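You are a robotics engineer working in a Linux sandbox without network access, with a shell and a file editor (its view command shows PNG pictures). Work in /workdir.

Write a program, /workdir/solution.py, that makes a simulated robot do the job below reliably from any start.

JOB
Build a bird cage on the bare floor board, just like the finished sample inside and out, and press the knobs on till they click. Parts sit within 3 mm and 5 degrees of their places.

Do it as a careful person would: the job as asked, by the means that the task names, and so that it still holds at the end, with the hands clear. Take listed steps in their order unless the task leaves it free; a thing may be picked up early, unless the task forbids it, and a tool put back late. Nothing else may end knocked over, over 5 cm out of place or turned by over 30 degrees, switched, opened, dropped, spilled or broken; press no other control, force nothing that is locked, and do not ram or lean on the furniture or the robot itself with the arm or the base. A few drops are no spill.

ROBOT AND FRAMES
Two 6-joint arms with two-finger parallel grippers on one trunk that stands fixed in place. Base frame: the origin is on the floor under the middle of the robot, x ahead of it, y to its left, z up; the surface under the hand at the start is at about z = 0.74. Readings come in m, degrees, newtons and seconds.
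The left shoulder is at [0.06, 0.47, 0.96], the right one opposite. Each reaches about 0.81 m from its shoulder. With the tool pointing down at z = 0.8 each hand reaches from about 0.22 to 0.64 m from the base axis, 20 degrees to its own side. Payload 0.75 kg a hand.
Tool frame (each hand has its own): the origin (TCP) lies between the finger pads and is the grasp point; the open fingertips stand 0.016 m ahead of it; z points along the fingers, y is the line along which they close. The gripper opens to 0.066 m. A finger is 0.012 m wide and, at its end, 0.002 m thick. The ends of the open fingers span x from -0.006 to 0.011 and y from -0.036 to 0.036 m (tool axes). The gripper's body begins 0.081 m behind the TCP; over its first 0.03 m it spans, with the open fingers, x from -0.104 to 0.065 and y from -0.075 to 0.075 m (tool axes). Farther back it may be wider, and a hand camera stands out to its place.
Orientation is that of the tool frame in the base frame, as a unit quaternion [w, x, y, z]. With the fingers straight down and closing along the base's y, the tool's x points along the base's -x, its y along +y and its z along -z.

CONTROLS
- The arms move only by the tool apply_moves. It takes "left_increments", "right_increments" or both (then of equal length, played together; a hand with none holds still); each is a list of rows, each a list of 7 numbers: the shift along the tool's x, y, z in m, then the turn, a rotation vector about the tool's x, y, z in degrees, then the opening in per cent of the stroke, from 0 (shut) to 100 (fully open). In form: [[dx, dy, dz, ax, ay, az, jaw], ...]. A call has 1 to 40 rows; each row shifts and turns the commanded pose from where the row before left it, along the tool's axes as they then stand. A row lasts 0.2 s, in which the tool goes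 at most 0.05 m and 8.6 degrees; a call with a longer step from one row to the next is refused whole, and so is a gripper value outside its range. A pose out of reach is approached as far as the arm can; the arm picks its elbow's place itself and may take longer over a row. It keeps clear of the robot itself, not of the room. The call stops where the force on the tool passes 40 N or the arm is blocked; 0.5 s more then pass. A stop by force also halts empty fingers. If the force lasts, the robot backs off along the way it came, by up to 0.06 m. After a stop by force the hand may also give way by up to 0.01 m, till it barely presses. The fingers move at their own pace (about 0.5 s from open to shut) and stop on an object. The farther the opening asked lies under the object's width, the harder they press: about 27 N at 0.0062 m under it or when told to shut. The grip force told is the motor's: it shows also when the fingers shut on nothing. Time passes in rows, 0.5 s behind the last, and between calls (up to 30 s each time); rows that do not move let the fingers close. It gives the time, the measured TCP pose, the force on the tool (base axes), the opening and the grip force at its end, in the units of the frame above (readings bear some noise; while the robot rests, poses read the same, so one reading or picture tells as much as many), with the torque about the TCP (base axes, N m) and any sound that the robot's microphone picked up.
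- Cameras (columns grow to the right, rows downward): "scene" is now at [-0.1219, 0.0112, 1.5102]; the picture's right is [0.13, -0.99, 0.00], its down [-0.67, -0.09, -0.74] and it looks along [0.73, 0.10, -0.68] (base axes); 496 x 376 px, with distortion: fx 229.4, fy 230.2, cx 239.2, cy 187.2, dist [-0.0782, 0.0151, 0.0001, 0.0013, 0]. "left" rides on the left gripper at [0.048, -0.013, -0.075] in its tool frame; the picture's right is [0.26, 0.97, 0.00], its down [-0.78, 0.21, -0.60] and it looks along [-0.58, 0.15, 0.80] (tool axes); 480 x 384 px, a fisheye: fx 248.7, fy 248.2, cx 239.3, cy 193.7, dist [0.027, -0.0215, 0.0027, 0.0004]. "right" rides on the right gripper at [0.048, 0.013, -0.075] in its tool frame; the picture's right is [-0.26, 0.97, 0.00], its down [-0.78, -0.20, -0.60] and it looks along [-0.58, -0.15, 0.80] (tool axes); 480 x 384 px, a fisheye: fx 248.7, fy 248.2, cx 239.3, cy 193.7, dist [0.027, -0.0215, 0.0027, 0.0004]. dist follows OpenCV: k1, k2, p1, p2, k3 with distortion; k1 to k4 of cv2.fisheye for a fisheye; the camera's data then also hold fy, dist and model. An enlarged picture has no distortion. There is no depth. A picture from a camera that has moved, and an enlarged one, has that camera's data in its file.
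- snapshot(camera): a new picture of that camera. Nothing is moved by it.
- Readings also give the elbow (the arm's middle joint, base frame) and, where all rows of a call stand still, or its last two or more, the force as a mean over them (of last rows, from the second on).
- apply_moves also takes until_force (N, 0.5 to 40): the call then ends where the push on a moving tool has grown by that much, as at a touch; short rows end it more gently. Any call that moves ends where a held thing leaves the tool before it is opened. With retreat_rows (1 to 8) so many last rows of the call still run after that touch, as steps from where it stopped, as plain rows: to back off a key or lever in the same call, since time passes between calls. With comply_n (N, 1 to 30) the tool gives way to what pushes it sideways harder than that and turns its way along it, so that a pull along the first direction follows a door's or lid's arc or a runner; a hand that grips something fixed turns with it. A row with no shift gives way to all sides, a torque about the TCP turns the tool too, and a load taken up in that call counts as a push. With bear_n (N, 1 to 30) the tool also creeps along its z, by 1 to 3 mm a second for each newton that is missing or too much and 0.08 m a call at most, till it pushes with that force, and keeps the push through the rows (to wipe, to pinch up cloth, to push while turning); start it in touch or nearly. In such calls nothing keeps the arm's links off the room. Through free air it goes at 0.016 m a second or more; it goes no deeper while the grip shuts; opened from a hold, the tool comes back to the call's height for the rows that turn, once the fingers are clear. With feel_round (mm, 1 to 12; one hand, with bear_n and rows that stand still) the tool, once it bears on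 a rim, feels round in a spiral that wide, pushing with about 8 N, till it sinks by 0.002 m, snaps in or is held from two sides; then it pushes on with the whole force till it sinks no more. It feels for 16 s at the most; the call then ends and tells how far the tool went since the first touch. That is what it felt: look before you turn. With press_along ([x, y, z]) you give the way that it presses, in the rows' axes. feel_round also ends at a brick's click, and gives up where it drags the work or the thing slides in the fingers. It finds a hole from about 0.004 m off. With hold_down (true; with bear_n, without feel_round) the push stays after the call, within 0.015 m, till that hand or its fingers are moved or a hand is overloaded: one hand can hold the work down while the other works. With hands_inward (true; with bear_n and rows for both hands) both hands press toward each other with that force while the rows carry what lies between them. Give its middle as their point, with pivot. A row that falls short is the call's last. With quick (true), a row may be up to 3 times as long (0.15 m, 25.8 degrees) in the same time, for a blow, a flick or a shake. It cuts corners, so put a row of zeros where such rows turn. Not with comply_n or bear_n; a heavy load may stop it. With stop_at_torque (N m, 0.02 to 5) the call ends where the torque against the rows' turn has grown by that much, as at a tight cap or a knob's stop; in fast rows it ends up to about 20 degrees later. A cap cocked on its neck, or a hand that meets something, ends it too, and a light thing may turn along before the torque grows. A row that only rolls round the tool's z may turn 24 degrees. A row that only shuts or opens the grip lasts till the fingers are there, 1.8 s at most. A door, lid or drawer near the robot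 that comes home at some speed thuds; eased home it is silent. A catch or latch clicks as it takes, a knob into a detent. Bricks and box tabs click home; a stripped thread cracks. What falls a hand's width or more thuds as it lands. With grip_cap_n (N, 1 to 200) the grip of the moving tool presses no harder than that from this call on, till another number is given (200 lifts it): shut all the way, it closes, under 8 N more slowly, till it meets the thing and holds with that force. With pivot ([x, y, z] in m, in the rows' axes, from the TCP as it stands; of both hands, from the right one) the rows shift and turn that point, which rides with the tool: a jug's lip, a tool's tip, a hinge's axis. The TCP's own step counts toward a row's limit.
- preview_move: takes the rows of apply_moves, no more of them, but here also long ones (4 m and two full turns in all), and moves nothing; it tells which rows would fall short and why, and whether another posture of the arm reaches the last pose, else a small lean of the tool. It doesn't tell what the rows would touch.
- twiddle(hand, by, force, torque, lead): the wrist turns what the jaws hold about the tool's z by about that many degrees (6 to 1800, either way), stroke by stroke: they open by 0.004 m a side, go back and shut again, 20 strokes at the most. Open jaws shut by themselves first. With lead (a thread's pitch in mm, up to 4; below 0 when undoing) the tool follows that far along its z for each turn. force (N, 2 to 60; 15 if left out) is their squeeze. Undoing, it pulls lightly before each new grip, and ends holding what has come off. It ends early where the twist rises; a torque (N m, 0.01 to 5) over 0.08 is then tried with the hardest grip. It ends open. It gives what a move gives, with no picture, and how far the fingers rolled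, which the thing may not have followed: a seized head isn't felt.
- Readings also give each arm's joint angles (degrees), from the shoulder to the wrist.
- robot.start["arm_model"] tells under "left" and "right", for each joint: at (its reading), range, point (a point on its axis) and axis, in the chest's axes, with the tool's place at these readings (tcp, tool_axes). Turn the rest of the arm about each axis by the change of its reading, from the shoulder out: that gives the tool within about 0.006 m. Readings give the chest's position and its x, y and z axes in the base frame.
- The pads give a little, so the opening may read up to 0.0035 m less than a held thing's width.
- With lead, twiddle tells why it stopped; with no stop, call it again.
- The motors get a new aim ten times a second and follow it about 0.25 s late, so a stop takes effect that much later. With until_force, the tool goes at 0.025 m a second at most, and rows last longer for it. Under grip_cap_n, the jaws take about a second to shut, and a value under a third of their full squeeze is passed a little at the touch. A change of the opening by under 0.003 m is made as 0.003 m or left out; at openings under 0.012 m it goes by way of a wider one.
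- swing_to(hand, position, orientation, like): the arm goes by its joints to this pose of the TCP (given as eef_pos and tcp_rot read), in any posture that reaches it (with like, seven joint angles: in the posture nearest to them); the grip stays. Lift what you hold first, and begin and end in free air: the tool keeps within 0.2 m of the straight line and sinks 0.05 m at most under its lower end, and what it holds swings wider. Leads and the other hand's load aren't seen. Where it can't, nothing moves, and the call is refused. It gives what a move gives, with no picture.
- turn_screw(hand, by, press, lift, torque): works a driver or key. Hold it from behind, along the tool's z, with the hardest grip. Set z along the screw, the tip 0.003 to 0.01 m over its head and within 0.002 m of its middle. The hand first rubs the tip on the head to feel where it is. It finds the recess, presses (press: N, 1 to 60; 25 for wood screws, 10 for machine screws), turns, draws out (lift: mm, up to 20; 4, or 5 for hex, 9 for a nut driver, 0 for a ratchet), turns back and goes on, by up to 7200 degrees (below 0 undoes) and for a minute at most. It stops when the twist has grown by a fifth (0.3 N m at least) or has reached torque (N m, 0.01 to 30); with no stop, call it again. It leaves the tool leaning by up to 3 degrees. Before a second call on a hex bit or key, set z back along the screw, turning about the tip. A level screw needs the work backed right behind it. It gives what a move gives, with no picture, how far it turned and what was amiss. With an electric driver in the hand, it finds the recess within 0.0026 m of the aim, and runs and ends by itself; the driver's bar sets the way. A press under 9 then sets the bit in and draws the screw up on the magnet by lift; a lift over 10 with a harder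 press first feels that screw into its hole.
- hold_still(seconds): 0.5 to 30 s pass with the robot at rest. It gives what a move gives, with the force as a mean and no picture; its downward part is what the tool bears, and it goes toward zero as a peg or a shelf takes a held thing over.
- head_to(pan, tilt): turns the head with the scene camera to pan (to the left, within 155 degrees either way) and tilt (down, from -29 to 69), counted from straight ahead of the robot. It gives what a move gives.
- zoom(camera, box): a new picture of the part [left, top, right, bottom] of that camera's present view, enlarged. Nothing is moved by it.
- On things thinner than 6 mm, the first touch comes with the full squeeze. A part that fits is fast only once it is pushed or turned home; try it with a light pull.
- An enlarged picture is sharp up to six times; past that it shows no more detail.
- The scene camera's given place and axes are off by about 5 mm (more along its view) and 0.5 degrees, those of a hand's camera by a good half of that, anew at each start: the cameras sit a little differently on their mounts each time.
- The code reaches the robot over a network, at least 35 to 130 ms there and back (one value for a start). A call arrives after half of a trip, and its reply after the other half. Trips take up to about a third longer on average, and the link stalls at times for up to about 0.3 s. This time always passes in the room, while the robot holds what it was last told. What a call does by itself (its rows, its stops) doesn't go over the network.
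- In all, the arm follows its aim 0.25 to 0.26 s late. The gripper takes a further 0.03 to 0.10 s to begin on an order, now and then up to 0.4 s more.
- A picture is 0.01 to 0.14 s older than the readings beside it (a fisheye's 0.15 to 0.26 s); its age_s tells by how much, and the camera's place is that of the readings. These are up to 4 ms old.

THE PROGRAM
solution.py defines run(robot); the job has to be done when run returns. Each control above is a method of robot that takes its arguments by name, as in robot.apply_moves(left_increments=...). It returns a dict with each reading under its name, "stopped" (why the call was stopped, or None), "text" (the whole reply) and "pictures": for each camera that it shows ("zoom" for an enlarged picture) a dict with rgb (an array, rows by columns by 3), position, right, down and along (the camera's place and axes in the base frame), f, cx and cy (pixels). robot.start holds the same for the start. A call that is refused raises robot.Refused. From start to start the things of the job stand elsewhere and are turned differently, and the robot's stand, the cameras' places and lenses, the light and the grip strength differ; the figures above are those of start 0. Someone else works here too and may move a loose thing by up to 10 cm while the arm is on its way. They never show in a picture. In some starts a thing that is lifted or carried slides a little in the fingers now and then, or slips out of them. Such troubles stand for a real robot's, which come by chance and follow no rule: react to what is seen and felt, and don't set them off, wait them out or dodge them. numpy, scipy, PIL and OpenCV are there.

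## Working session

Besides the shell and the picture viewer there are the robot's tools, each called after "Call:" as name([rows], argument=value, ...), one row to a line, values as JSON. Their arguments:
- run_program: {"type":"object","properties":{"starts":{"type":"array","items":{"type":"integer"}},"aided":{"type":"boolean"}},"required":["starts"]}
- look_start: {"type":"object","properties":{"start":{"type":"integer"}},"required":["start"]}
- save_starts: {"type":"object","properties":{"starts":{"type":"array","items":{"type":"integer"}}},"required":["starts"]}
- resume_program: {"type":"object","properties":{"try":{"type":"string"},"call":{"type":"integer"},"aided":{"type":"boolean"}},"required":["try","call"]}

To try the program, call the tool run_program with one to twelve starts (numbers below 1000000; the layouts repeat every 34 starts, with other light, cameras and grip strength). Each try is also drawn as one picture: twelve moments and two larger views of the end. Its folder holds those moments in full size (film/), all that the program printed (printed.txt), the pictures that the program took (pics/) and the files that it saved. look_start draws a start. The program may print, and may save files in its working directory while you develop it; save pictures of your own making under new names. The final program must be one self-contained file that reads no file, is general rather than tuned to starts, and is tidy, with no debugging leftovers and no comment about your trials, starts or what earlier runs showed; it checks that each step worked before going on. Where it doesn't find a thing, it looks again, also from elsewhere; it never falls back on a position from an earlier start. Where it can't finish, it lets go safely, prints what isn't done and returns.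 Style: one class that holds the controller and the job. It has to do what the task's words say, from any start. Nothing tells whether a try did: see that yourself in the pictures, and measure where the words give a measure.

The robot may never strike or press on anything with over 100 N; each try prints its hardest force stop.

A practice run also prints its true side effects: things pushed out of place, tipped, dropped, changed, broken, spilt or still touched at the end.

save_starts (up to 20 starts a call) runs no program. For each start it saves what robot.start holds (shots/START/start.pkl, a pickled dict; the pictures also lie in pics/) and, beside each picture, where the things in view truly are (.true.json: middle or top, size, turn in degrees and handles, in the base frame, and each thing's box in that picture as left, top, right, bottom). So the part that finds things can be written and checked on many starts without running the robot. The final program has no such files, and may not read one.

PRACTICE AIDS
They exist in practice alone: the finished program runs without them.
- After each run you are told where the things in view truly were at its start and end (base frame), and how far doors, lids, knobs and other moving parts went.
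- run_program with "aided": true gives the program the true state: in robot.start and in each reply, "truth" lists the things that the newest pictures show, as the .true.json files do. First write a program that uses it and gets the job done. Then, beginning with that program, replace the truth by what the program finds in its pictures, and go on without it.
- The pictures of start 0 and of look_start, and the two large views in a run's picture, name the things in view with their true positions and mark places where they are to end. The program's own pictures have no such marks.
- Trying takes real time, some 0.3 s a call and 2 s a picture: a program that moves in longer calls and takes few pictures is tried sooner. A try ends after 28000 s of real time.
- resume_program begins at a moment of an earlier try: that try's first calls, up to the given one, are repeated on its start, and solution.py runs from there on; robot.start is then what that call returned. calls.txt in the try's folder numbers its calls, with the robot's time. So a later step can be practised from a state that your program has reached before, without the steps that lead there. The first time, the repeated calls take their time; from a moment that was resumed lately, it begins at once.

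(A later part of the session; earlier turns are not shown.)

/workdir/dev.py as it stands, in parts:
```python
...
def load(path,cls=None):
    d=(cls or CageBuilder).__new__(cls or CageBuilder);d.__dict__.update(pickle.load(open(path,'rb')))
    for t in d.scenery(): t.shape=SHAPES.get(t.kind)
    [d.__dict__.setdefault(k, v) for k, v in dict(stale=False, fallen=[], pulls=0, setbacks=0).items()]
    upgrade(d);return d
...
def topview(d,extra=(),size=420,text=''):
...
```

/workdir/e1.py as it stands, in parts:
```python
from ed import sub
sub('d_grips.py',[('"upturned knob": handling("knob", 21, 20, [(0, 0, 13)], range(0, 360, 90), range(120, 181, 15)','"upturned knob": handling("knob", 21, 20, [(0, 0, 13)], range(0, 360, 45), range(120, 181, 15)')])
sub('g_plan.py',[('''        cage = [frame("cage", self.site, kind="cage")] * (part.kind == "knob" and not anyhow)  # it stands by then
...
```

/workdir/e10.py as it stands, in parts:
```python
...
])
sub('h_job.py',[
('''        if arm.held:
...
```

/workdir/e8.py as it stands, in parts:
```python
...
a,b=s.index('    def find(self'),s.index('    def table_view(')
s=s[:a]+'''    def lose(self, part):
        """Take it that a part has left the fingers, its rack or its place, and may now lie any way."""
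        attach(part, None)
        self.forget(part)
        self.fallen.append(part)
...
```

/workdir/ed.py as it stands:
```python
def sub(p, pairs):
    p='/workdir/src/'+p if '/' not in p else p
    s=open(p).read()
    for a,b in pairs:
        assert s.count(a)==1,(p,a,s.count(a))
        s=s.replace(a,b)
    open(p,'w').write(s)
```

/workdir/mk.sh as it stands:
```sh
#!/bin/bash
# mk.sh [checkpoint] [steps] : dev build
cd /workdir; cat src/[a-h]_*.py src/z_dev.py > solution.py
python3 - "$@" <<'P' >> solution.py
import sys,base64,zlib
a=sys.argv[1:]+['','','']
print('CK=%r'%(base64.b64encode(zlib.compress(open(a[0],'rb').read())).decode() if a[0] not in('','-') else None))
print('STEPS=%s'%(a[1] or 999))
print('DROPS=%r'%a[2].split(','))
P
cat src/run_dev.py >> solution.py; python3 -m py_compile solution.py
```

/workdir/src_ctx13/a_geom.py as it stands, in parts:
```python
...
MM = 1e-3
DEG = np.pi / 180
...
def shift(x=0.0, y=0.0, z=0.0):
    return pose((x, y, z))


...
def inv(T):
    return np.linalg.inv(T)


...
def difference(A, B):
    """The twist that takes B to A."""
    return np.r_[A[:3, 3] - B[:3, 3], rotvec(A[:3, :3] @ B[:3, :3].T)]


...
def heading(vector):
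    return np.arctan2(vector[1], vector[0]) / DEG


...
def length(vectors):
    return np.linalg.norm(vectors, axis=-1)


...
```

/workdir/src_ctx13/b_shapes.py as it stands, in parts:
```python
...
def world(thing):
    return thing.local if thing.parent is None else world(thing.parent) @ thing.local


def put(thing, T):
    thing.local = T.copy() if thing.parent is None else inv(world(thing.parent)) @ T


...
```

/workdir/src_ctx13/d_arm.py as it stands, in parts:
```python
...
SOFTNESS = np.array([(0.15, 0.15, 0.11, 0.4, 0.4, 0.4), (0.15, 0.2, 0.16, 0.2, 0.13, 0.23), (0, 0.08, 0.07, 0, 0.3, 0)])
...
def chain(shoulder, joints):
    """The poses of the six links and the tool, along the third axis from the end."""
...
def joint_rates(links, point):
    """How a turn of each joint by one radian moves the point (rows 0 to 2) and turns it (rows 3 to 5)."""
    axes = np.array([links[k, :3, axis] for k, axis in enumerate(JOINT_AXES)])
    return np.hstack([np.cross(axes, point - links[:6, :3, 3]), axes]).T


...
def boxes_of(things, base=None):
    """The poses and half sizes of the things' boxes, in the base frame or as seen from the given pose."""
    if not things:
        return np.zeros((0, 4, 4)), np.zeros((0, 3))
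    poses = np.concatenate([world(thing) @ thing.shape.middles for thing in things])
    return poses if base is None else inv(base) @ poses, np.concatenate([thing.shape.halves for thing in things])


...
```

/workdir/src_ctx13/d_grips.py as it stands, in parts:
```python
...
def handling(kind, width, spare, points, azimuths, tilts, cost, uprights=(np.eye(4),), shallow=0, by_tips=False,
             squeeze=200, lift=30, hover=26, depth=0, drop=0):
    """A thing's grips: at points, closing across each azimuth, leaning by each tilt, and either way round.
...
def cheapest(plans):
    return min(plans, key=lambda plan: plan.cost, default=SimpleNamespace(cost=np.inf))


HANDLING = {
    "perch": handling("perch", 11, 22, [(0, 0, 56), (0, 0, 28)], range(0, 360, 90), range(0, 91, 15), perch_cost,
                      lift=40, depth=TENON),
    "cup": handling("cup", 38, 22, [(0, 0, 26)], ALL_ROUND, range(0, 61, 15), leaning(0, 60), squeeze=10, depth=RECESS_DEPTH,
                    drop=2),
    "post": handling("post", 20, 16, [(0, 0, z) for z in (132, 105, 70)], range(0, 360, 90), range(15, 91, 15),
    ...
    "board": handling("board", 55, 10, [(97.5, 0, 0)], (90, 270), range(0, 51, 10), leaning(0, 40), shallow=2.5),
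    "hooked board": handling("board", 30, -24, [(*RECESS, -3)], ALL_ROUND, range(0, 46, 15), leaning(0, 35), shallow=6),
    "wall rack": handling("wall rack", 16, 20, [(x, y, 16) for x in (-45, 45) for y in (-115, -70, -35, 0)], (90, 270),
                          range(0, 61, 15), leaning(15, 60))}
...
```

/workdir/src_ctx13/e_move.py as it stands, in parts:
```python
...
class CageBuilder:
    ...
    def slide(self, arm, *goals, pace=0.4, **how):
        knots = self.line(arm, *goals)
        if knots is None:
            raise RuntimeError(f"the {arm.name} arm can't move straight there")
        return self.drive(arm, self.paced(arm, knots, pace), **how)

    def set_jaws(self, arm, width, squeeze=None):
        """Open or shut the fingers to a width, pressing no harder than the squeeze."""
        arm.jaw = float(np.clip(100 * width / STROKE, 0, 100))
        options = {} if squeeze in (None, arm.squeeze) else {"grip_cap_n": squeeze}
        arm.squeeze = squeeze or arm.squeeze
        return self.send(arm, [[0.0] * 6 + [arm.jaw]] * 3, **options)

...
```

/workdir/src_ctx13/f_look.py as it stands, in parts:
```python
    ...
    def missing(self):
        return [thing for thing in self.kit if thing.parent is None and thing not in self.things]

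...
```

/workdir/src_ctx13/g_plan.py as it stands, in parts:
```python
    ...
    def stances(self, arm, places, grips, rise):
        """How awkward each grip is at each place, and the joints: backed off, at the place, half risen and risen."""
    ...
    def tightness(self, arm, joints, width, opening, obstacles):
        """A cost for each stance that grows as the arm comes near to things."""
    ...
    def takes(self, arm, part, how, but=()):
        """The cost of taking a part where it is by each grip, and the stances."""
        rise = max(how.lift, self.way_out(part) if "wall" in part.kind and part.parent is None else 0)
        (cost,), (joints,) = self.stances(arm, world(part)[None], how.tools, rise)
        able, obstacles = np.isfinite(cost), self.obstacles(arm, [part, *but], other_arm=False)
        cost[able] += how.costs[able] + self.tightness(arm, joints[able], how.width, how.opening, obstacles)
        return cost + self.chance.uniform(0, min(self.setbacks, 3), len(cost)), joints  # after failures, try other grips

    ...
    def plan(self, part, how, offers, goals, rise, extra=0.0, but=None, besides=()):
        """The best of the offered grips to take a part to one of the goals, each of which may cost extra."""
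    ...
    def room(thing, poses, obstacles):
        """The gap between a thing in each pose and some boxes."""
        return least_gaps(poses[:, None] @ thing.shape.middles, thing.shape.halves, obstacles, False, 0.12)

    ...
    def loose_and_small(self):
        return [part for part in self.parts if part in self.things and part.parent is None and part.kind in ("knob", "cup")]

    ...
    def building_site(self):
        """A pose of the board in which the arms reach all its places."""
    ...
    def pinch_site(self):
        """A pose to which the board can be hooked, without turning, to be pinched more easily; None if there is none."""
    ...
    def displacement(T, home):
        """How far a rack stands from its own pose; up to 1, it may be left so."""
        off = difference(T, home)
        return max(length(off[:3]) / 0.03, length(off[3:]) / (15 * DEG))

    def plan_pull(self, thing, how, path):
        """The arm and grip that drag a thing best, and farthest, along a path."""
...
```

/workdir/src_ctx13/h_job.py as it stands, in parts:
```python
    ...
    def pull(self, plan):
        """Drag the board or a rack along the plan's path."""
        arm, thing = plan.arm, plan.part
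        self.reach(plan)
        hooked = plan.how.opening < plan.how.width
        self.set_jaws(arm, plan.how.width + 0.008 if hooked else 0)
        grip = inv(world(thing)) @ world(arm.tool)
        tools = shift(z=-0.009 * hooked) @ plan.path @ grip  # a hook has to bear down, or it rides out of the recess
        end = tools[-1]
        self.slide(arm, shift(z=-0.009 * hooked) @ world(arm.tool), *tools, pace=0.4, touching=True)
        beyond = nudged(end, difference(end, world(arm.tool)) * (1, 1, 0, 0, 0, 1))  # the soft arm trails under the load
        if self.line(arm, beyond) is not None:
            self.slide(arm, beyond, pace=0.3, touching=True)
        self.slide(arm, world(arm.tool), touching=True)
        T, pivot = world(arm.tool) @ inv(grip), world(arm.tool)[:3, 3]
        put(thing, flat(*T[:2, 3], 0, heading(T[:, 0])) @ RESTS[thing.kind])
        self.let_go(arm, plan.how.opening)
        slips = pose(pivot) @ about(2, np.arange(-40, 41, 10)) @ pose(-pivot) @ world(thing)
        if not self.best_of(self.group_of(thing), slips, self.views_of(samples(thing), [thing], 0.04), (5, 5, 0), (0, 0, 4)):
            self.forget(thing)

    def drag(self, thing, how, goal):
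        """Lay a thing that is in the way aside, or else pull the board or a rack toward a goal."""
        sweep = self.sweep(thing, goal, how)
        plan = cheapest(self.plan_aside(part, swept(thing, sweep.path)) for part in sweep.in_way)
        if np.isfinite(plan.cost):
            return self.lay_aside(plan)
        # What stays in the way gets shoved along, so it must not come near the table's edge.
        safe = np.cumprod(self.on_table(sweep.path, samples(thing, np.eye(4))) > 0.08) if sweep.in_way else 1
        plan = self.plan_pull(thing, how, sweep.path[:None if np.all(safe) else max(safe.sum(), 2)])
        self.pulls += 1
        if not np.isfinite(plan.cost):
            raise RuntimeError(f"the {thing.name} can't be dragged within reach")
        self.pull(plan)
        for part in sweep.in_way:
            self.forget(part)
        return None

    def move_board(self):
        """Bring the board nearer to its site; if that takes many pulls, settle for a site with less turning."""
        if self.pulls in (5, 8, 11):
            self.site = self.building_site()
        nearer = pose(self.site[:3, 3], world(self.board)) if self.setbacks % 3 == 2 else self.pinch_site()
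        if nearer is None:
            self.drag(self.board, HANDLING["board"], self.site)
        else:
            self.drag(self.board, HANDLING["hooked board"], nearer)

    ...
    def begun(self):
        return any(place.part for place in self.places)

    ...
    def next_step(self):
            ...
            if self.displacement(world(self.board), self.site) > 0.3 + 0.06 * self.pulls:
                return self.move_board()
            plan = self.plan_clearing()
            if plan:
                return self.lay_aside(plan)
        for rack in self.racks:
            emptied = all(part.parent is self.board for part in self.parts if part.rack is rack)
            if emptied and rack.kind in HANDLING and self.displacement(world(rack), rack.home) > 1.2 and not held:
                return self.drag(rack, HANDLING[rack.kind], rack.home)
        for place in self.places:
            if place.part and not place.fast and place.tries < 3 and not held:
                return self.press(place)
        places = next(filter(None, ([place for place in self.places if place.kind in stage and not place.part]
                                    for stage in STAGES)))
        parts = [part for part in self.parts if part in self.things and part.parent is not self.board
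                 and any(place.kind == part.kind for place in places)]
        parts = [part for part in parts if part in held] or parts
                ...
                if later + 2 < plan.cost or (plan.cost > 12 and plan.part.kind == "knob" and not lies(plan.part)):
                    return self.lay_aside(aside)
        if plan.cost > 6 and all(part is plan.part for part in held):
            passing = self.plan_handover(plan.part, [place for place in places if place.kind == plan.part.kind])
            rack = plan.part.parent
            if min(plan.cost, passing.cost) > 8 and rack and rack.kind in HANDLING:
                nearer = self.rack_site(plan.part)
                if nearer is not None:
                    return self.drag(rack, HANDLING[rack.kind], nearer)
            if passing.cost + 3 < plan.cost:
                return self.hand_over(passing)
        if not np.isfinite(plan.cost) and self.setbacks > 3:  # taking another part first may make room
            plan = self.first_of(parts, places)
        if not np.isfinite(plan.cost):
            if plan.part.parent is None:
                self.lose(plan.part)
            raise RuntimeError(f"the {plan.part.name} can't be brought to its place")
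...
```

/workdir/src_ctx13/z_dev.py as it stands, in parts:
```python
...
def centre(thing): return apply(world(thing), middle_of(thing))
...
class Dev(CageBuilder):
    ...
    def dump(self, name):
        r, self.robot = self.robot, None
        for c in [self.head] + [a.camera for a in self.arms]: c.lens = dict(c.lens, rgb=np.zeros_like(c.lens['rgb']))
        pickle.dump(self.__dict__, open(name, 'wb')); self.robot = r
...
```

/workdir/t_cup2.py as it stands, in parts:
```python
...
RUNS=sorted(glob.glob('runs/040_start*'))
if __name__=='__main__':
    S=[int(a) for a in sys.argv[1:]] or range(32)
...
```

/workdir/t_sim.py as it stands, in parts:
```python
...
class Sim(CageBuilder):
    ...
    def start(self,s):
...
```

```bash
cd /workdir && cat > t214.py <<'E'
from dev import *
d=load('runs/043_start78/ck040.pkl')
print([len(a.visited) for a in d.arms], d.site is None, centre(d.board), heading(world(d.board)[:,0]))
if d.site is None: d.site=d.building_site()
print('site',d.site[:3,3],heading(d.site[:,0]))
put(d.board, shift(0.055,-0.042)@world(d.board))
cv2.imwrite('m.png',topview(d,[(d.board,d.site)],size=900))
for name in('board','hooked board'):
    how=HANDLING[name]
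    for arm in d.arms:
        (c,),(j,)=d.stances(arm,world(d.board)[None],how.tools,how.lift)
        t=d.takes(arm,d.board,how)[0]
        print(name,arm.name,len(c),np.isfinite(c).sum(),c.min(),np.isfinite(t).sum(),t.min())
        able=np.isfinite(c)
        for th in d.things:
            if th is d.board or not able.any(): continue
            k=d.tightness(arm,j[able],how.width,how.opening,boxes_of([th]))
            if np.isinf(k).any(): print('    ',th.name,np.isinf(k).sum())
n=d.pinch_site(); print('pinch site',None if n is None else n[:3,3])
E
python3 t214.py
```

```text
[4, 4] True [0.55 0.08 0.75] -88.37367757860211
site [0.42 0.1  0.76] -90.00000000000001
board left 22 0 inf 0 inf
board right 22 3 1.7341954956959733 0 inf
     platform 1
     sample 1
     perch 1 of the sample 1
     cup 2 of the sample 1
     post 3 of the sample 1
     post 4 of the sample 1
     post 5 of the sample 1
     post 6 of the sample 1
     short wall 7 of the sample 1
     short wall 8 of the sample 1
     door wall 9 of the sample 1
     long wall 10 of the sample 1
     roof 11 of the sample 1
     knob 12 of the sample 1
     knob 13 of the sample 1
     knob 14 of the sample 1
     knob 15 of the sample 1
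     post rack 2
     perch 1 of the post rack 2
     post 2 of the post rack 1
     post 3 of the post rack 1
     post 4 of the post rack 1
     post 5 of the post rack 1
     wall rack 1
     short wall 1 of the wall rack 1
     short wall 2 of the wall rack 1
     door wall 3 of the wall rack 1
     long wall 4 of the wall rack 1
     roof 1
     cup 1
     knob 1 1
     knob 2 1
     knob 3 1
     knob 4 1
hooked board left 160 0 inf 0 inf
hooked board right 160 4 1.8499399354060329 0 inf
     post rack 1
     perch 1 of the post rack 4
     post 2 of the post rack 4
     post 3 of the post rack 2
pinch site [0.43 0.09 0.76]
```

View /workdir/m.png

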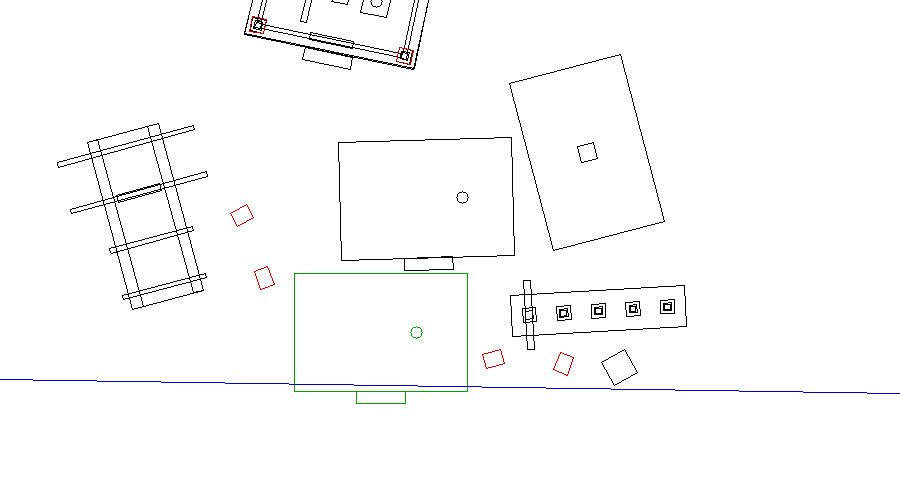

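```bash
cd /workdir && sed -n 40,64p src/b_shapes.py; cat > tbd.py <<'E'
from dev import *
import os
def layouts():
    out={}
    for f in sorted(glob.glob('runs/0[2-5]*/ck0[34]?.pkl'),reverse=True):
        s=int(f.split('start')[1].split('/')[0])%34
        if s in out: continue
        try: d=load(f)
        except Exception: continue
        if all(len(a.visited)>=4 for a in d.arms) and not d.begun() and d.board in d.things and not d.pulls and len(d.missing())<2: out[s]=f
    return out
if __name__=='__main__':
    L=layouts(); pickle.dump(L,open('layouts.pkl','wb')); print(len(L))
    rng=np.random.default_rng(0); tot=bad=0; cases=[]
    for s,f in sorted(L.items()):
        d=load(f); T0=world(d.board).copy(); k=n=0
        others=boxes_of([t for t in d.things if t is not d.board])
        for _ in range(60):
            a,r=rng.uniform(0,6.283),rng.uniform(.05,.1)
            T=shift(r*np.cos(a),r*np.sin(a))@T0
            if d.room(d.board,T[None],others)[0]<0.002 or n>=16: continue
            put(d.board,T); n+=1
            c=min(d.takes(arm,d.board,HANDLING[h],d.loose_and_small())[0].min() for arm in d.arms for h in('board','hooked board'))
            if not np.isfinite(c): k+=1; cases.append((f,T))
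        tot+=n; bad+=k; print(s,np.round(T0[:2,3],2),round(heading(T0[:,0])),k,n,flush=True)
    print(bad,tot); pickle.dump(cases,open('bdcases.pkl','wb'))
E
time python3 tbd.py
```

```text
    return SimpleNamespace(pieces=pieces, middles=np.array([pose(part.middle) for part in hull]),
                           halves=np.array([part.half for part in hull]))


def wall_shape(half, door=False):
    inner = half - 12
    pieces = [block(xs, 3, (0, WALL_HEIGHT), PALE) for xs in ((-half, -inner), (inner, half))]
    pieces += [block(inner, 3, zs, PALE) for zs in ((0, 13), (71, 78), (136, WALL_HEIGHT))]
    hull = [block(half, 3, (0, WALL_HEIGHT))]
    if door:
        pieces += [block(xs, 5, (13, 71), RED) for xs in ((-32, -23), (23, 32))]
        pieces += [block(23, 5, zs, RED) for zs in ((13, 22), (62, 71))]
        hull += [block(32, 5, (13, 71))]
    return shape(pieces, hull)


def finger_shape(side):
    """A finger whose pad lies in y = 0."""
    waist = [(-20.4, 5.15, -36), (18.4, 5, -36), (18.3, 25.5, -36), (-12, 22, -36)]
    tip = [(-1.7, 0, 16.1), (8.1, 0, 16.1), (-1.7, 2.5, 16.1), (8.1, 2, 16.1)]
    root = [(x, y, z) for x, z in ((-22, -73), (29, -73), (29, -52)) for y in (8, 28)]
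    pieces = [piece(np.multiply(waist + end, (1, side, 1)), stuff) for end, stuff in ((tip, DARK), (root, ROUGH))]
    slices = [block((-1.7 - 0.34 * (16 - back), 8.1 + 0.2 * (16 - back)), (0, side * (2.3 + 0.44 * (16 - back))),
                    (back, front)) for front, back in ((16, 12), (12, 5), (5, -5), (-5, -19), (-19, -35))]
    return shape(pieces, slices + [block((-23, 32), (0, side * 28), (-73, -35))])
34
0 [0.52 0.13] 91 0 16
1 [ 0.52 -0.02] -100 0 16
2 [ 0.58 -0.06] -90 0 7
3 [0.52 0.17] -10 0 16
4 [0.58 0.08] -9 2 16
5 [ 0.49 -0.08] -88 0 16
6 [0.58 0.06] -61 1 16
7 [0.53 0.12] -6 0 16
8 [ 0.5 -0. ] -92 0 16
9 [0.56 0.06] 28 0 16
10 [0.56 0.08] -88 3 16
11 [0.54 0.13] 89 0 16
12 [0.54 0.04] -5 9 16
13 [0.49 0.06] -92 0 1
14 [0.49 0.07] -88 0 0
15 [ 0.56 -0.  ] -168 0 16
16 [0.49 0.05] 56 0 16
17 [0.53 0.08] 176 0 16
18 [0.55 0.02] -139 0 16
19 [ 0.5  -0.05] 178 0 16
20 [ 0.49 -0.04] -3 1 16
21 [0.5  0.04] 163 0 16
22 [0.57 0.04] -175 0 1
23 [0.55 0.07] 87 0 16
24 [ 0.5  -0.02] 179 0 12
25 [0.65 0.11] -94 7 16
26 [0.57 0.03] -90 0 10
27 [ 0.54 -0.01] -175 0 16
28 [0.6  0.08] -66 11 16
29 [0.57 0.04] 90 2 5
30 [ 0.54 -0.02] 162 0 16
31 [0.48 0.11] -76 0 16
32 [ 0.5  -0.02] -91 0 14
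33 [0.47 0.06] -101 0 16
36 466
real	0m17.190s
user	0m17.033s
sys	0m0.144s
```

```bash
cd /workdir && sed -n 60,115p src/e_move.py; sed -n 185,320p src/e_move.py
```

```text
        return camera

    def new_group(self, kind, name, riders=()):
        """A thing that rests on the table, with others that ride on it; its place is still unknown."""
        lead = frame(name, RESTS[kind], kind=kind)
        self.kit += [lead] + [frame(f"{sort} {k + 1} of the {name}", flat(*np.multiply(place, MM), yaw), lead, sort)
                              for k, (sort, place, yaw, *_) in enumerate(riders)]
        return lead

    def group_of(self, lead):
        return [lead] + [thing for thing in self.kit if thing is not lead and rides_on(thing, lead)]

    def other(self, arm):
        return self.arms[arm is self.arms[0]]

    # ------------------------------------------------------------ readings

    def call(self, control, **arguments):
        reply = getattr(self.robot, control)(**arguments)
        if "left_eef_pos" in reply:
            self.read(reply)
        return reply

    def read(self, reply):
        for arm in self.arms:
            arm.joints = np.delete(reply[arm.name + "_joint angles"], 2) * arm.signs
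            turn = Rotation.from_quat(np.roll(reply[arm.name + "_tcp_rot"], -1)).as_matrix()
            self.refine_joints(arm, pose(reply[arm.name + "_eef_pos"], turn), 0.05)
            arm.width = reply[arm.name + "_gripper_width"]
            for finger, side in zip(arm.fingers, (1, -1)):
                finger.local = shift(0, side * arm.width / 2)

    @staticmethod
    def refine_joints(arm, tool, degrees):
        """Make the rounded joint readings agree with a reading of the tool's pose that is good to so many degrees."""
        links = chain(arm.mount, arm.joints)
        weight = 1 / np.repeat([0.1 * MM, degrees * DEG], 3)
        rates = joint_rates(links, tool[:3, 3]) * DEG * weight[:, None]
        arm.joints = arm.joints + np.linalg.solve(rates.T @ rates + np.eye(6) / 0.04 ** 2,
                                                  rates.T @ (weight * difference(tool, links[6])))
        for seat, link, axis, angle in zip(arm.seats, LINKS, JOINT_AXES, arm.joints):
            seat.local = link @ about(axis, angle)

    @staticmethod
    def offsets(arm):
        """How far the joints truly stand from their readings."""
        return rotvec(np.array([link.local for link in arm.links]))[np.arange(6), JOINT_AXES] / DEG

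    def links_at(self, arm, joints):
        return chain(world(arm.shoulder), joints + self.offsets(arm))

    def joints_for(self, arm, tools):
        return wrap(postures(world(arm.shoulder), tools) - self.offsets(arm))

    # ------------------------------------------------------------ room to move

                        steps = np.linspace(nodes[i], nodes[j], 3 + int(spans[i, j] / 0.012))
                        hits = steps[~free(steps)]
                        if len(hits):
                            blocked[i, j] = hits[len(hits) // 2]
                            cost += nearness(nodes * JOINT_SWEEP, blocked[i, j] * JOINT_SWEEP)
                            break
                        clear.add((i, j))
                else:
                    return nodes[way]
        return None

    # ------------------------------------------------------------ moving

    def paced(self, arm, knots, pace):
        """Joint angles for each row along the knots, easing in and out; a pace of 1 is about 0.15 m/s."""
        tools = self.links_at(arm, knots)[:, 6]
        turns = length(rotvec(inv(tools[:-1]) @ tools[1:])) / DEG
        steps = np.max([length(np.diff(tools[:, :3, 3], axis=0)) / 0.03, turns / 5.5,
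                        np.abs(np.diff(knots, axis=0)).max(1) / 7], axis=0)
        total = np.r_[0, np.cumsum(steps + 1e-9)]
        count = int(1.2 * total[-1] / pace) + 2
        speed = np.minimum(np.minimum(np.arange(count) + 1, count - np.arange(count) - 0.5), 3.5)
        return np.stack([np.interp(np.cumsum(speed) / speed.sum() * total[-1], total, q) for q in knots.T], 1)

    def drive(self, arm, path, force=(0, 0, 0), touching=False):
        """Command joint angles row by row, ahead of them by their lag; with a force, so that the tool pushes so."""
        rows, steps = [], np.diff(np.vstack([arm.joints, path]), axis=0)
        for k, (joints, direction) in enumerate(zip(path, np.sign(steps) * (np.abs(steps).sum(0) > LEAST_TURNS))):
            links = chain(arm.mount, joints)
            rates = joint_rates(links, links[6, :3, 3])
            torques = gravity_torques(links) - (k + 1) / len(path) * np.dot(force, rates[:3])
            band = SOFTNESS[1] + SOFTNESS[2] * np.abs(torques)
            command = joints - SOFTNESS[0] * torques + direction * band * arm.friction
            start, goal = arm.aim, nudged(chain(arm.mount, command)[6], -arm.drift)
            twist = difference(goal, start)
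            count = 1 + int(max(length(twist[:3]) / 0.049, length(twist[3:]) / DEG / 8.4))
            for part in np.arange(1, count + 1) / count:
                row = inv(arm.aim) @ between(start, goal, part)
                rows.append([*row[:3, 3].tolist(), *(rotvec(row) / DEG).tolist(), arm.jaw])
                arm.aim = arm.aim @ row
        stopped = self.send(arm, rows)
        errors = (arm.joints - path[-1]) * np.abs(direction)
        if not touching and not stopped and np.abs(errors).max() < 2:
            most = np.repeat([2 * MM, 0.45 * DEG], 3)
            arm.drift += (0.1 if self.parked(arm) else 0.27) * np.clip(rates @ errors * DEG, -most, most)
            arm.friction = np.clip(arm.friction - 0.03 * np.clip(errors, -0.45, 0.45) * direction / band, 0.6, 1.6)
        return stopped

    def send(self, arm, rows, **options):
        """Run rows, and tell whether they were stopped; the commanded pose is then no longer known well."""
        for first in range(0, len(rows), 40):
            reply = self.call("apply_moves", **{arm.name + "_increments": rows[first:first + 40]}, **options)
            self.clicks += any(sound in reply["text"].partition("heard")[2] for sound in ("snap", "click"))
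            if reply["stopped"]:
                arm.aim, arm.adrift = chain(arm.mount, arm.joints)[6], True
                break
        loosen(self.belief, arm.tool, 0.08, 0.02)
        if arm.held and (arm.width < 0.3 * arm.grip_width or "left the tool" in str(reply["stopped"])):
            part, arm.held = arm.held, None
            self.lose(part)
            raise RuntimeError(f"the {part.name} has slipped out of the fingers")
        return bool(reply["stopped"])

    def swing(self, arm, joints):
        """Go to joint angles by the robot's own joint move, after which the commanded pose is known."""
        T = chain(arm.mount, joints)[6]
        turn = np.roll(Rotation.from_matrix(T[:3, :3]).as_quat(), 1)
        try:
            self.call("swing_to", hand=arm.name, position=T[:3, 3].tolist(), orientation=turn.tolist(),
                      like=np.insert(joints * arm.signs, 2, 0).tolist())
        except self.robot.Refused as refusal:
            raise RuntimeError(f"the {arm.name} arm can't swing: {refusal}") from refusal
        arm.aim, arm.adrift = T, False

    def travel(self, arm, goal):
        """Go through free air to the joint angles."""
        for _ in range(3):
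            if arm.adrift and self.loaded_gaps(arm, arm.joints[None], self.obstacles(arm))[0] > 0.02:
                self.swing(arm, arm.joints)
            way = self.route(arm, goal)
            if way is None and not self.parked(self.other(arm)) and not self.other(arm).held:
                self.park(self.other(arm))
                way = self.route(arm, goal)
            if way is None:
                way = self.route(arm, goal, 0.008)
            if way is None:
                raise RuntimeError(f"the {arm.name} arm finds no free way")
            legs = [self.paced(arm, np.linspace(a, b, 12), 0.8 if arm.held else 1.2) for a, b in zip(way, way[1:])]
            self.drive(arm, np.vstack(legs))
            arm.tool.local = TOOL.copy()
            loosen(self.belief, arm.tool, 0.3, 0.06, afresh=True)
            if np.abs(arm.joints - goal).max() < 3 and not arm.adrift:
                return
            arm.adrift = True
        raise RuntimeError(f"the {arm.name} arm doesn't get to its goal")

    def line(self, arm, *goals):
        """Joint angles that take the tool along straight lines through the poses; None if it can't go so."""
        tools = [world(arm.tool)]
        for goal in goals:
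            start, twist = tools[-1], difference(goal, tools[-1])
            count = 1 + int(length(twist[:3]) / 0.008 + length(twist[3:]) / DEG / 3)
            tools += [between(start, goal, part) for part in np.arange(1, count + 1) / count]
        knots = self.joints_for(arm, np.array(tools) @ inv(arm.tool.local) @ TOOL)[:, int(arm.joints[4] < 0)]
        knots[0] = arm.joints
        inside = np.all((knots > JOINT_LIMITS[0] + 1) & (knots < JOINT_LIMITS[1] - 1))
        return knots if inside and np.abs(np.diff(knots, axis=0)).max() < 20 else None

    def slide(self, arm, *goals, pace=0.4, **how):
        knots = self.line(arm, *goals)
        if knots is None:
            raise RuntimeError(f"the {arm.name} arm can't move straight there")
        return self.drive(arm, self.paced(arm, knots, pace), **how)

    def set_jaws(self, arm, width, squeeze=None):
        """Open or shut the fingers to a width, pressing no harder than the squeeze."""
        arm.jaw = float(np.clip(100 * width / STROKE, 0, 100))
        options = {} if squeeze in (None, arm.squeeze) else {"grip_cap_n": squeeze}
        arm.squeeze = squeeze or arm.squeeze
        return self.send(arm, [[0.0] * 6 + [arm.jaw]] * 3, **options)

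    @staticmethod
    def parking(arm):
        return np.array([-8.0 * arm.side, -25, 100, 0, 95, 0])

    def parked(self, arm):
        return np.abs(arm.joints - self.parking(arm)).max() < 4

    def park(self, arm):
        if not self.parked(arm):
            self.travel(arm, self.parking(arm))

    def park_both(self):
        for arm in self.arms:
            self.park(arm)
```

```bash
cd /workdir && python3 - <<'E'
from ed import sub
sub('d_grips.py',[("""    "wall rack": handling(""","""    # Where no hand gets at the recess, spread fingertips that bear on the board's top draw it nearer.
    "pressed board": handling("board", 36, -4, [(x, side * y, 2) for x, y in ((-80, 40), (0, 55), (80, 40)) for side in (1, -1)],
                              range(0, 360, 30), range(0, 46, 15), lambda point, azimuth, tilt: 15 + (tilt / 35) ** 2,
                              by_tips=True),
    "wall rack": handling(""")])
sub('h_job.py',[("""        hooked = plan.how.opening < plan.how.width
        self.set_jaws(arm, plan.how.width + 0.008 if hooked else 0)
        grip = inv(world(thing)) @ world(arm.tool)
        tools = shift(z=-0.009 * hooked) @ plan.path @ grip  # a hook has to bear down, or it rides out of the recess
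        end = tools[-1]
        self.slide(arm, shift(z=-0.009 * hooked) @ world(arm.tool), *tools, pace=0.4, touching=True)
""","""        spread = plan.how.opening < plan.how.width
        self.set_jaws(arm, plan.how.width + 0.008 if spread else 0)
        grip = inv(world(thing)) @ world(arm.tool)
        bearing = shift(z=-spread * (0.022 if plan.how.by_tips else 0.009))  # fingers that don't pinch have to bear down
        tools = bearing @ plan.path @ grip
        end = tools[-1]
        self.slide(arm, bearing @ world(arm.tool), *tools, pace=0.4, touching=True)
        print("   pulled", difference(world(arm.tool), end)[:3] / MM, self.last[arm.name + "_force"])
"""),
("""    def drag(self, thing, how, goal):
        \"\"\"Lay a thing that is in the way aside, or else pull the board or a rack toward a goal.\"\"\"
        sweep = self.sweep(thing, goal, how)
""","""    def drag(self, thing, goal, *hows):
        \"\"\"Lay a thing that is in the way aside, or else pull the board or a rack toward a goal in one of these ways.\"\"\"
        sweep = self.sweep(thing, goal, hows[0])
"""),
("""        plan = self.plan_pull(thing, how, sweep.path[:None if np.all(safe) else max(safe.sum(), 2)])
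""","""        plan = cheapest(self.plan_pull(thing, how, sweep.path[:None if np.all(safe) else max(safe.sum(), 2)]) for how in hows)
"""),
("""self.drag(self.board, HANDLING["board"], self.site)""","""self.drag(self.board, self.site, HANDLING["board"])"""),
("""self.drag(self.board, HANDLING["hooked board"], nearer)""","""self.drag(self.board, nearer, HANDLING["hooked board"], HANDLING["pressed board"])"""),
("""self.drag(rack, HANDLING[rack.kind], rack.home)""","""self.drag(rack, rack.home, HANDLING[rack.kind])"""),
("""self.drag(rack, HANDLING[rack.kind], nearer)""","""self.drag(rack, nearer, HANDLING[rack.kind])"""),
])
E
grep -n "SOFTNESS" src/d_arm.py; cat > tbd2.py <<'E'
from dev import *
cases=pickle.load(open('bdcases.pkl','rb'))
class P(CageBuilder):
    def pull(self,plan): self.out=('pull',plan.arm.name,round(plan.how.width*1000),round(plan.cost,1),len(plan.path),np.round(length(plan.path[-1][:2,3]-plan.start[:2,3])*1000),np.round(plan.grip[:2,3]*1000)); self.plan_=plan
    def lay_aside(self,plan): self.out=('aside',plan.part.name)
for f,T in cases[::int(sys.argv[1])]:
    d=load(f,P); t=time.process_time()
    if d.site is None: d.site=d.building_site()
    put(d.board,T); t=time.process_time()
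    try: d.move_board()
    except RuntimeError as e: d.out=str(e)
    extra=''
    if d.out[0]=='pull':
        p=d.plan_; j=p.take; links=chain(p.arm.mount,j); r=joint_rates(links,links[6,:3,3])[:3]
        extra='mm/N %.2f'%(1000*r[2]@(SOFTNESS[0]*DEG*r[2]))
    print(f[5:],np.round(T[:2,3],2),d.out,extra,'%.1fs'%(time.process_time()-t),flush=True)
E
time python3 tbd2.py 2
```

```text
15:SOFTNESS = np.array([(0.15, 0.15, 0.11, 0.4, 0.4, 0.4), (0.15, 0.2, 0.16, 0.2, 0.13, 0.23), (0, 0.08, 0.07, 0, 0.3, 0)])
043_start72/ck040.pkl [0.61 0.02] ('pull', 'left', 36, np.float64(31.6), 16, np.float64(190.0), array([-77.,  38.])) mm/N 1.25 3.3s
043_start74/ck039.pkl [0.63 0.04] ('pull', 'left', 36, np.float64(31.6), 16, np.float64(108.0), array([-81., -41.])) mm/N 1.25 3.5s
043_start78/ck040.pkl [0.65 0.06] ('pull', 'left', 36, np.float64(32.1), 16, np.float64(204.0), array([-80., -41.])) mm/N 1.29 3.4s
043_start80/ck040.pkl [ 0.58 -0.  ] ('aside', 'knob 1')  3.8s
043_start80/ck040.pkl [0.61 0.04] ('aside', 'knob 1')  4.5s
043_start80/ck040.pkl [ 0.6  -0.03] ('aside', 'knob 1')  4.3s
043_start80/ck040.pkl [0.6  0.04] ('aside', 'knob 1')  4.1s
043_start80/ck040.pkl [ 0.61 -0.01] ('aside', 'knob 1')  4.3s
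054_start195/ck040.pkl [0.71 0.18] ('pull', 'left', 36, np.float64(32.1), 16, np.float64(80.0), array([ -1., -56.])) mm/N 1.38 3.5s
054_start195/ck040.pkl [0.72 0.13] ('pull', 'left', 36, np.float64(34.3), 16, np.float64(108.0), array([ -1., -56.])) mm/N 1.51 3.3s
054_start195/ck040.pkl [0.69 0.07] ('aside', 'cup')  6.2s
054_start195/ck040.pkl [0.71 0.05] ('pull', 'left', 36, np.float64(38.5), 11, np.float64(99.0), array([-80., -46.])) mm/N 1.44 3.1s
040_start164/ck041.pkl [0.66 0.02] ('aside', 'knob 3')  4.3s
040_start164/ck041.pkl [0.68 0.03] ('aside', 'knob 3')  3.9s
040_start164/ck041.pkl [0.65 0.05] ('aside', 'knob 3')  3.7s
040_start164/ck041.pkl [ 0.64 -0.  ] ('aside', 'knob 3')  3.9s
040_start164/ck041.pkl [0.69 0.1 ] ('aside', 'knob 3')  3.6s
040_start165/ck040.pkl [0.66 0.01] ('aside', 'cup')  4.2s
real	5m48.835s
user	5m38.153s
sys	0m10.089s
```

```bash
cd /workdir && ./mk.sh - 8
```

```text
(no output)
```

Call:
run_program(starts=[214], aided=true)

```text
start 214: the program ran to its end; ended at 244 s after 107 calls; force stops 0; side effects: none; picture: runs/056_start214/film.png
truly, at the start (base frame, m): cage floor board middle [0.551, 0.069, 0.75], turned -89.0 degrees; cage post middle [0.45, -0.169, 0.84], turned -87.0 degrees; cage post middle [0.452, -0.219, 0.84], turned -87.0 degrees; cage post middle [0.455, -0.269, 0.84], turned -87.0 degrees; cage post middle [0.458, -0.319, 0.84], turned -87.0 degrees; short cage wall middle [0.489, 0.406, 0.822], turned -75.0 degrees; short cage wall middle [0.557, 0.424, 0.822], turned -75.0 degrees; cage door wall middle [0.625, 0.442, 0.822], turned -75.0 degrees; long cage wall middle [0.692, 0.461, 0.822], turned -75.0 degrees; bird perch middle [0.447, -0.12, 0.788], turned -87.0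 degrees; seed cup middle [0.371, -0.249, 0.756], turned 102.0 degrees; cage roof middle [0.681, -0.204, 0.76], turned 15.0 degrees; corner knob middle [0.592, 0.294, 0.75], turned -61.0 degrees; corner knob middle [0.376, -0.169, 0.75], turned -22.0 degrees; corner knob middle [0.384, -0.068, 0.75], turned -72.0 degrees; corner knob middle [0.501, 0.262, 0.75], turned 20.0 degrees
truly, at the end (base frame, m): cage floor board middle [0.475, 0.047, 0.75], turned -51.0 degrees; cage post middle [0.45, -0.169, 0.84], turned -87.0 degrees; cage post middle [0.452, -0.219, 0.84], turned -87.0 degrees; cage post middle [0.455, -0.269, 0.84], turned -87.0 degrees; cage post middle [0.458, -0.319, 0.84], turned -87.0 degrees; short cage wall middle [0.489, 0.406, 0.822], turned -75.0 degrees; short cage wall middle [0.557, 0.424, 0.822], turned -75.0 degrees; cage door wall middle [0.625, 0.442, 0.822], turned -75.0 degrees; long cage wall middle [0.692, 0.461, 0.822], turned -75.0 degrees; bird perch middle [0.447, -0.12, 0.788], turned -87.0 degrees; seed cup middle [0.371, -0.249, 0.756], turned 102.0 degrees; cage roof middle [0.681, -0.204, 0.76], turned 15.0 degrees; corner knob middle [0.376, -0.169, 0.75], turned -22.0 degrees; corner knob middle [0.384, -0.068, 0.75], turned -72.0 degrees; corner knob middle [0.501, 0.262, 0.75], turned 20.0 degrees; post rack middle [0.452, -0.219, 0.75], turned -87.0 degrees
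 wall rack 0.88 1361
   audit roof 0.81 210
the board can't be dragged within reach
   audit board 0.89 657
   audit post rack 0.84 2106
   audit wall rack 0.88 1360
   audit roof 0.8 617
the board can't be dragged within reach
   audit board 0.89 657
   audit post rack 0.84 2106
   audit wall rack 0.89 1362
   audit roof 0.81 618
== @96 t=192 pull board left cost 2.0 tilt 30 width 30 to [480.  50.] -52
  [37@99] match scene ok board:0.91/326 all 0.89 strain 0.1 moved [0.07 0.15 0.  ] [0.   0.   0.03] 0.1s
   jaws @101 38 -> 27.0
   pulled [26.85 23.04 10.3 ] [-8.9, 18.8, 12.2]
  [38@107] best_of scene board n=9 worth 137.29 at [480.21  46.11 750.  ] -51 0.5s
END 0 clicked 0 fails 2 cpu 79
```

```bash
cd /workdir && grep -v "audit\|^ *$" runs/056_start214/printed.txt | tail -42 | cut -c1-190; ls runs/056_start214 | grep pkl | tr '\n' ' '
```

```text
  [12@13] match scene ok roof:0.93/369 all 0.92 strain 0.3 moved [-1.57 -0.59  0.  ] [0.   0.   0.12] 0.1s
  [13@13] best_of scene cup n=8 worth 32.81 at [ 374.06 -256.28  756.  ] 146 0.2s
  [14@14] match scene ok cup:0.79/144 all 0.75 strain 1.2 moved [-0.09  3.92  0.  ] [0.   0.   0.44] 0.0s
  [15@14] best_of scene knob 1 n=32 worth 13.69 at [387.48 -70.3  750.5 ] -73 0.8s
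  [16@15] match scene ok knob 1:0.86/70 all 0.79 strain 0.1 moved [ 0.01 -0.25  0.  ] [-0.   -0.    0.31] 0.0s
  [17@15] best_of scene knob 2 n=32 worth 9.84 at [597.95 291.85 750.5 ] -65 0.8s
  [18@16] match scene ok knob 2:0.87/50 all 0.77 strain 1.0 moved [-2.34 -1.53  0.  ] [ 0.   -0.    9.85] 0.0s
  [19@16] best_of scene knob 3 n=32 worth 9.99 at [506.97 259.38 750.5 ] 21 0.8s
  [20@17] match scene ok knob 3:0.85/69 all 0.77 strain 0.2 moved [-0.13  0.81  0.  ] [-0.    0.   -0.57] 0.0s
  [21@17] best_of scene knob 4 n=32 worth 7.33 at [ 376.65 -170.21  750.5 ] 158 0.8s
  [22@18] match scene ok knob 4:0.79/39 all 0.67 strain 0.3 moved [-1.08  0.29  0.  ] [ 0.    0.   -0.47] 0.0s
  [23@20] match left ok board:0.86/277 S:0.67/12 perch 1/S:0.00/0 all 0.74 strain 2.3 moved [-0.93  0.57 -0.  ] [-0.   -0.    0.08] 0.5s
  [24@22] match left ok board:0.90/267 S:0.57/122 perch 1/S:0.26/20 all 0.73 strain 1.7 moved [-0.29  0.02 -0.  ] [-0.   -0.    0.13] 0.5s
  [25@24] match left ok board:0.78/294 S:0.80/144 perch 1/S:0.47/12 all 0.76 strain 4.9 moved [0.13 0.08 0.  ] [ 0.   -0.   -0.03] 0.3s
  [26@26] match left ok board:0.83/330 S:0.85/173 perch 1/S:0.46/23 all 0.79 strain 3.9 moved [0.05 0.19 0.  ] [ 0.   -0.   -0.06] 0.4s
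  [27@32] match right ok board:0.81/290 S:0.81/90 perch 1/S:0.34/26 all 0.73 strain 2.8 moved [-0.5   0.04 -0.  ] [-0.   -0.   -0.03] 0.3s
  [28@34] match right ok board:0.87/288 S:0.80/56 perch 1/S:0.00/0 all 0.77 strain 1.8 moved [-0.29 -0.13  0.  ] [ 0.    0.   -0.11] 0.4s
  [29@36] match right ok board:0.86/207 S:0.81/110 perch 1/S:0.33/18 all 0.76 strain 1.7 moved [-0.09 -0.03 -0.  ] [-0.    0.   -0.04] 0.4s
  [30@38] match right ok board:0.87/302 S:0.81/115 perch 1/S:0.53/31 all 0.77 strain 3.5 moved [0.08 0.   0.  ] [ 0. -0.  0.] 0.4s
== @42 t=82 pull board left cost 3.1 tilt 30 width 30 to [443.34  87.59] -89
  [31@46] match scene+left ok board:0.86/608 all 0.85 strain 1.1 moved [-0.04  0.05 -0.  ] [-0.    0.    0.03] 0.1s
   jaws @48 38 -> 24.3
   pulled [14.56  3.31 11.49] [12.3, -9.3, -2.4]
  [32@54] best_of scene board n=9 worth 140.69 at [445.47  91.93 750.  ] -89 0.6s
== @57 t=134 pull board right cost 8.8 tilt 30 width 55 to [511.64  81.32] -63
  [33@61] match scene ok board:0.89/335 all 0.88 strain 0.3 moved [-0.22  0.19  0.  ] [-0.   0.   0.1] 0.1s
   jaws @63 0 -> 54.3
   pulled [-8.57  7.49 -0.26] [-17.3, -16.2, 4.8]
  [34@69] best_of scene board n=9 worth 170.40 at [498.43  85.07 750.  ] -62 0.5s
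== @72 t=164 pull board right cost 13.0 tilt 40 width 55 to [501.42  81.94] -50
  [35@75] match scene ok board:0.90/374 all 0.88 strain 0.1 moved [-0.03  0.11  0.  ] [-0.   -0.    0.04] 0.1s
   jaws @77 0 -> 54.8
   pulled [1.02 3.33 0.91] [-0.6, 2.2, 3.5]
  [36@84] best_of scene+right board n=9 worth 327.44 at [495.52  76.83 750.  ] -52 1.0s
the board can't be dragged within reach
the board can't be dragged within reach
== @96 t=192 pull board left cost 2.0 tilt 30 width 30 to [480.  50.] -52
  [37@99] match scene ok board:0.91/326 all 0.89 strain 0.1 moved [0.07 0.15 0.  ] [0.   0.   0.03] 0.1s
   jaws @101 38 -> 27.0
   pulled [26.85 23.04 10.3 ] [-8.9, 18.8, 12.2]
  [38@107] best_of scene board n=9 worth 137.29 at [480.21  46.11 750.  ] -51 0.5s
END 0 clicked 0 fails 2 cpu 79
ck004.pkl ck027.pkl ck039.pkl ck054.pkl ck069.pkl ck084.pkl ck090.pkl ck093.pkl ck107.pkl drives.pkl end.pkl fail087.pkl fail093.pkl 
```

```bash
cd /workdir && python3 - <<'E'
from dev import *
d=load('runs/056_start214/ck039.pkl')
for a in d.arms: a.adrift=True
pickle.dump(d.__dict__,open('ck214.pkl','wb'))
E
./mk.sh ck214.pkl 5; sed -n 44,56p runs/055_start214/calls.txt | cut -c1-100
```

```text
44 103.6 s apply_moves
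45 109.3 s apply_moves
46 109.4 s zoom
47 109.4 s snapshot
48 115.2 s apply_moves
49 115.2 s zoom
50 115.3 s zoom
51 115.4 s zoom
52 115.9 s snapshot
53 116.6 s zoom
54 119.7 s zoom
55 119.8 s zoom
56 119.9 s zoom
```

Call:
resume_program(try="055_start214", call=48)

```text
start 214: the program ran to its end; ended at 189 s after 37 calls; force stops 0; side effects: none; picture: runs/057_start214/film.png
truly, at the start (base frame, m): cage floor board middle [0.551, 0.069, 0.75], turned -89.0 degrees; cage post middle [0.45, -0.169, 0.84], turned -87.0 degrees; cage post middle [0.452, -0.219, 0.84], turned -87.0 degrees; cage post middle [0.455, -0.269, 0.84], turned -87.0 degrees; cage post middle [0.458, -0.319, 0.84], turned -87.0 degrees; short cage wall middle [0.489, 0.406, 0.822], turned -75.0 degrees; short cage wall middle [0.557, 0.424, 0.822], turned -75.0 degrees; cage door wall middle [0.625, 0.442, 0.822], turned -75.0 degrees; long cage wall middle [0.692, 0.461, 0.822], turned -75.0 degrees; bird perch middle [0.447, -0.12, 0.788], turned -87.0 degrees; seed cup middle [0.371, -0.249, 0.756], turned 102.0 degrees; cage roof middle [0.681, -0.204, 0.76], turned 15.0 degrees; corner knob middle [0.592, 0.294, 0.75], turned -61.0 degrees; corner knob middle [0.376, -0.169, 0.75], turned -22.0 degrees; corner knob middle [0.384, -0.068, 0.75], turned -72.0 degrees; corner knob middle [0.501, 0.262, 0.75], turned 20.0 degrees
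truly, at the end (base frame, m): cage floor board middle [0.505, 0.116, 0.75], turned -63.0 degrees; cage post middle [0.45, -0.169, 0.84], turned -87.0 degrees; cage post middle [0.452, -0.219, 0.84], turned -87.0 degrees; cage post middle [0.455, -0.269, 0.84], turned -87.0 degrees; cage post middle [0.458, -0.319, 0.84], turned -87.0 degrees; short cage wall middle [0.489, 0.406, 0.822], turned -75.0 degrees; short cage wall middle [0.557, 0.424, 0.822], turned -75.0 degrees; cage door wall middle [0.625, 0.442, 0.822], turned -75.0 degrees; long cage wall middle [0.692, 0.461, 0.822], turned -75.0 degrees; bird perch middle [0.447, -0.12, 0.788], turned -87.0 degrees; seed cup middle [0.371, -0.249, 0.756], turned 102.0 degrees; cage roof middle [0.681, -0.204, 0.76], turned 15.0 degrees; corner knob middle [0.592, 0.294, 0.75], turned -61.0 degrees; corner knob middle [0.376, -0.169, 0.75], turned -22.0 degrees; corner knob middle [0.384, -0.068, 0.75], turned -72.0 degrees; corner knob middle [0.498, 0.27, 0.75], turned 111.0 degrees
 [35@66] best_of scene board n=10 worth 114.72 at [508.95 114.02 750.  ] -63 0.4s
  [36@67] match scene ok board:0.86/465 all 0.84 strain 0.3 moved [-1.9  -1.77  0.  ] [-0.    0.    0.02] 0.1s
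the board can't be dragged within reach
   audit board 0.89 721
   audit post rack 0.84 2078
   audit wall rack 0.89 1386
   audit roof 0.82 599
the board can't be dragged within reach
   audit board 0.89 720
   audit post rack 0.84 2079
   audit wall rack 0.88 1389
   audit roof 0.81 601
the board can't be dragged within reach
   audit board 0.89 720
   audit post rack 0.85 2079
   audit wall rack 0.87 1388
   audit roof 0.83 601
the board can't be dragged within reach
END 0 clicked 0 fails 4 cpu 51
```

```bash
cd /workdir && grep -v "audit\|^ *$" runs/057_start214/printed.txt | tail -42 | cut -c1-190; ls runs/057_start214 | grep pkl | tr '\n' ' '; cat > t214b.py <<'E'
from dev import *
d=load(sorted(glob.glob('runs/057_start214/fail*.pkl'))[-1])
print('site',d.site[:3,3],heading(d.site[:,0]),'board',centre(d.board),heading(world(d.board)[:,0]), d.pulls, d.setbacks, d.displacement(world(d.board),d.site))
cv2.imwrite('m.png',topview(d,[(d.board,d.site)],size=900))
for name in('board','hooked board','pressed board'):
    how=HANDLING[name]
    for arm in d.arms:
        t=d.takes(arm,d.board,how)[0]
        print(name,arm.name,np.isfinite(t).sum(),t.min())
n=d.pinch_site(); print('pinch site',None if n is None else n[:3,3])
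E
python3 t214b.py
```

```text
  [31@46] best_of scene board n=10 worth 97.75 at [610.77  24.42 750.  ] -89 0.5s
  [32@47] match scene ok board:0.89/441 all 0.88 strain 0.5 moved [-3.42 -1.76  0.  ] [ 0.   -0.   -0.25] 0.1s
== @47 t=82 pull board left cost 32.0 tilt 30 width 36 to [436.35  82.87] -89
  [33@52] match scene+left ok board:0.60/585 all 0.59 strain 0.5 moved [ 0.19 -0.07  0.  ] [-0.   -0.   -0.06] 0.1s
   pulled [16.58 -0.37 16.29] [9.1, -2.2, 4.6]
  [34@61] best_of scene+left board n=9 worth 0.00 at [435.    83.29 750.  ] -90 1.0s
  [35@66] best_of scene board n=10 worth 114.72 at [508.95 114.02 750.  ] -63 0.4s
  [36@67] match scene ok board:0.86/465 all 0.84 strain 0.3 moved [-1.9  -1.77  0.  ] [-0.    0.    0.02] 0.1s
the board can't be dragged within reach
the board can't be dragged within reach
the board can't be dragged within reach
the board can't be dragged within reach
END 0 clicked 0 fails 4 cpu 51
ck039.pkl ck061.pkl ck067.pkl ck070.pkl ck073.pkl ck076.pkl drives.pkl end.pkl fail067.pkl fail070.pkl fail073.pkl fail076.pkl site [0.48 0.05 0.76] 0.0 board [0.51 0.11 0.75] -62.89637788287751 5 3 4.1930918588585016
board left 0 inf
board right 2 5.768634874024204
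hooked board left 44 0.8754694397434777
hooked board right 1 5.732921733625162
pressed board left 235 15.073683432693207
pressed board right 9 17.124815650617172
pinch site [0.5  0.08 0.76]
```

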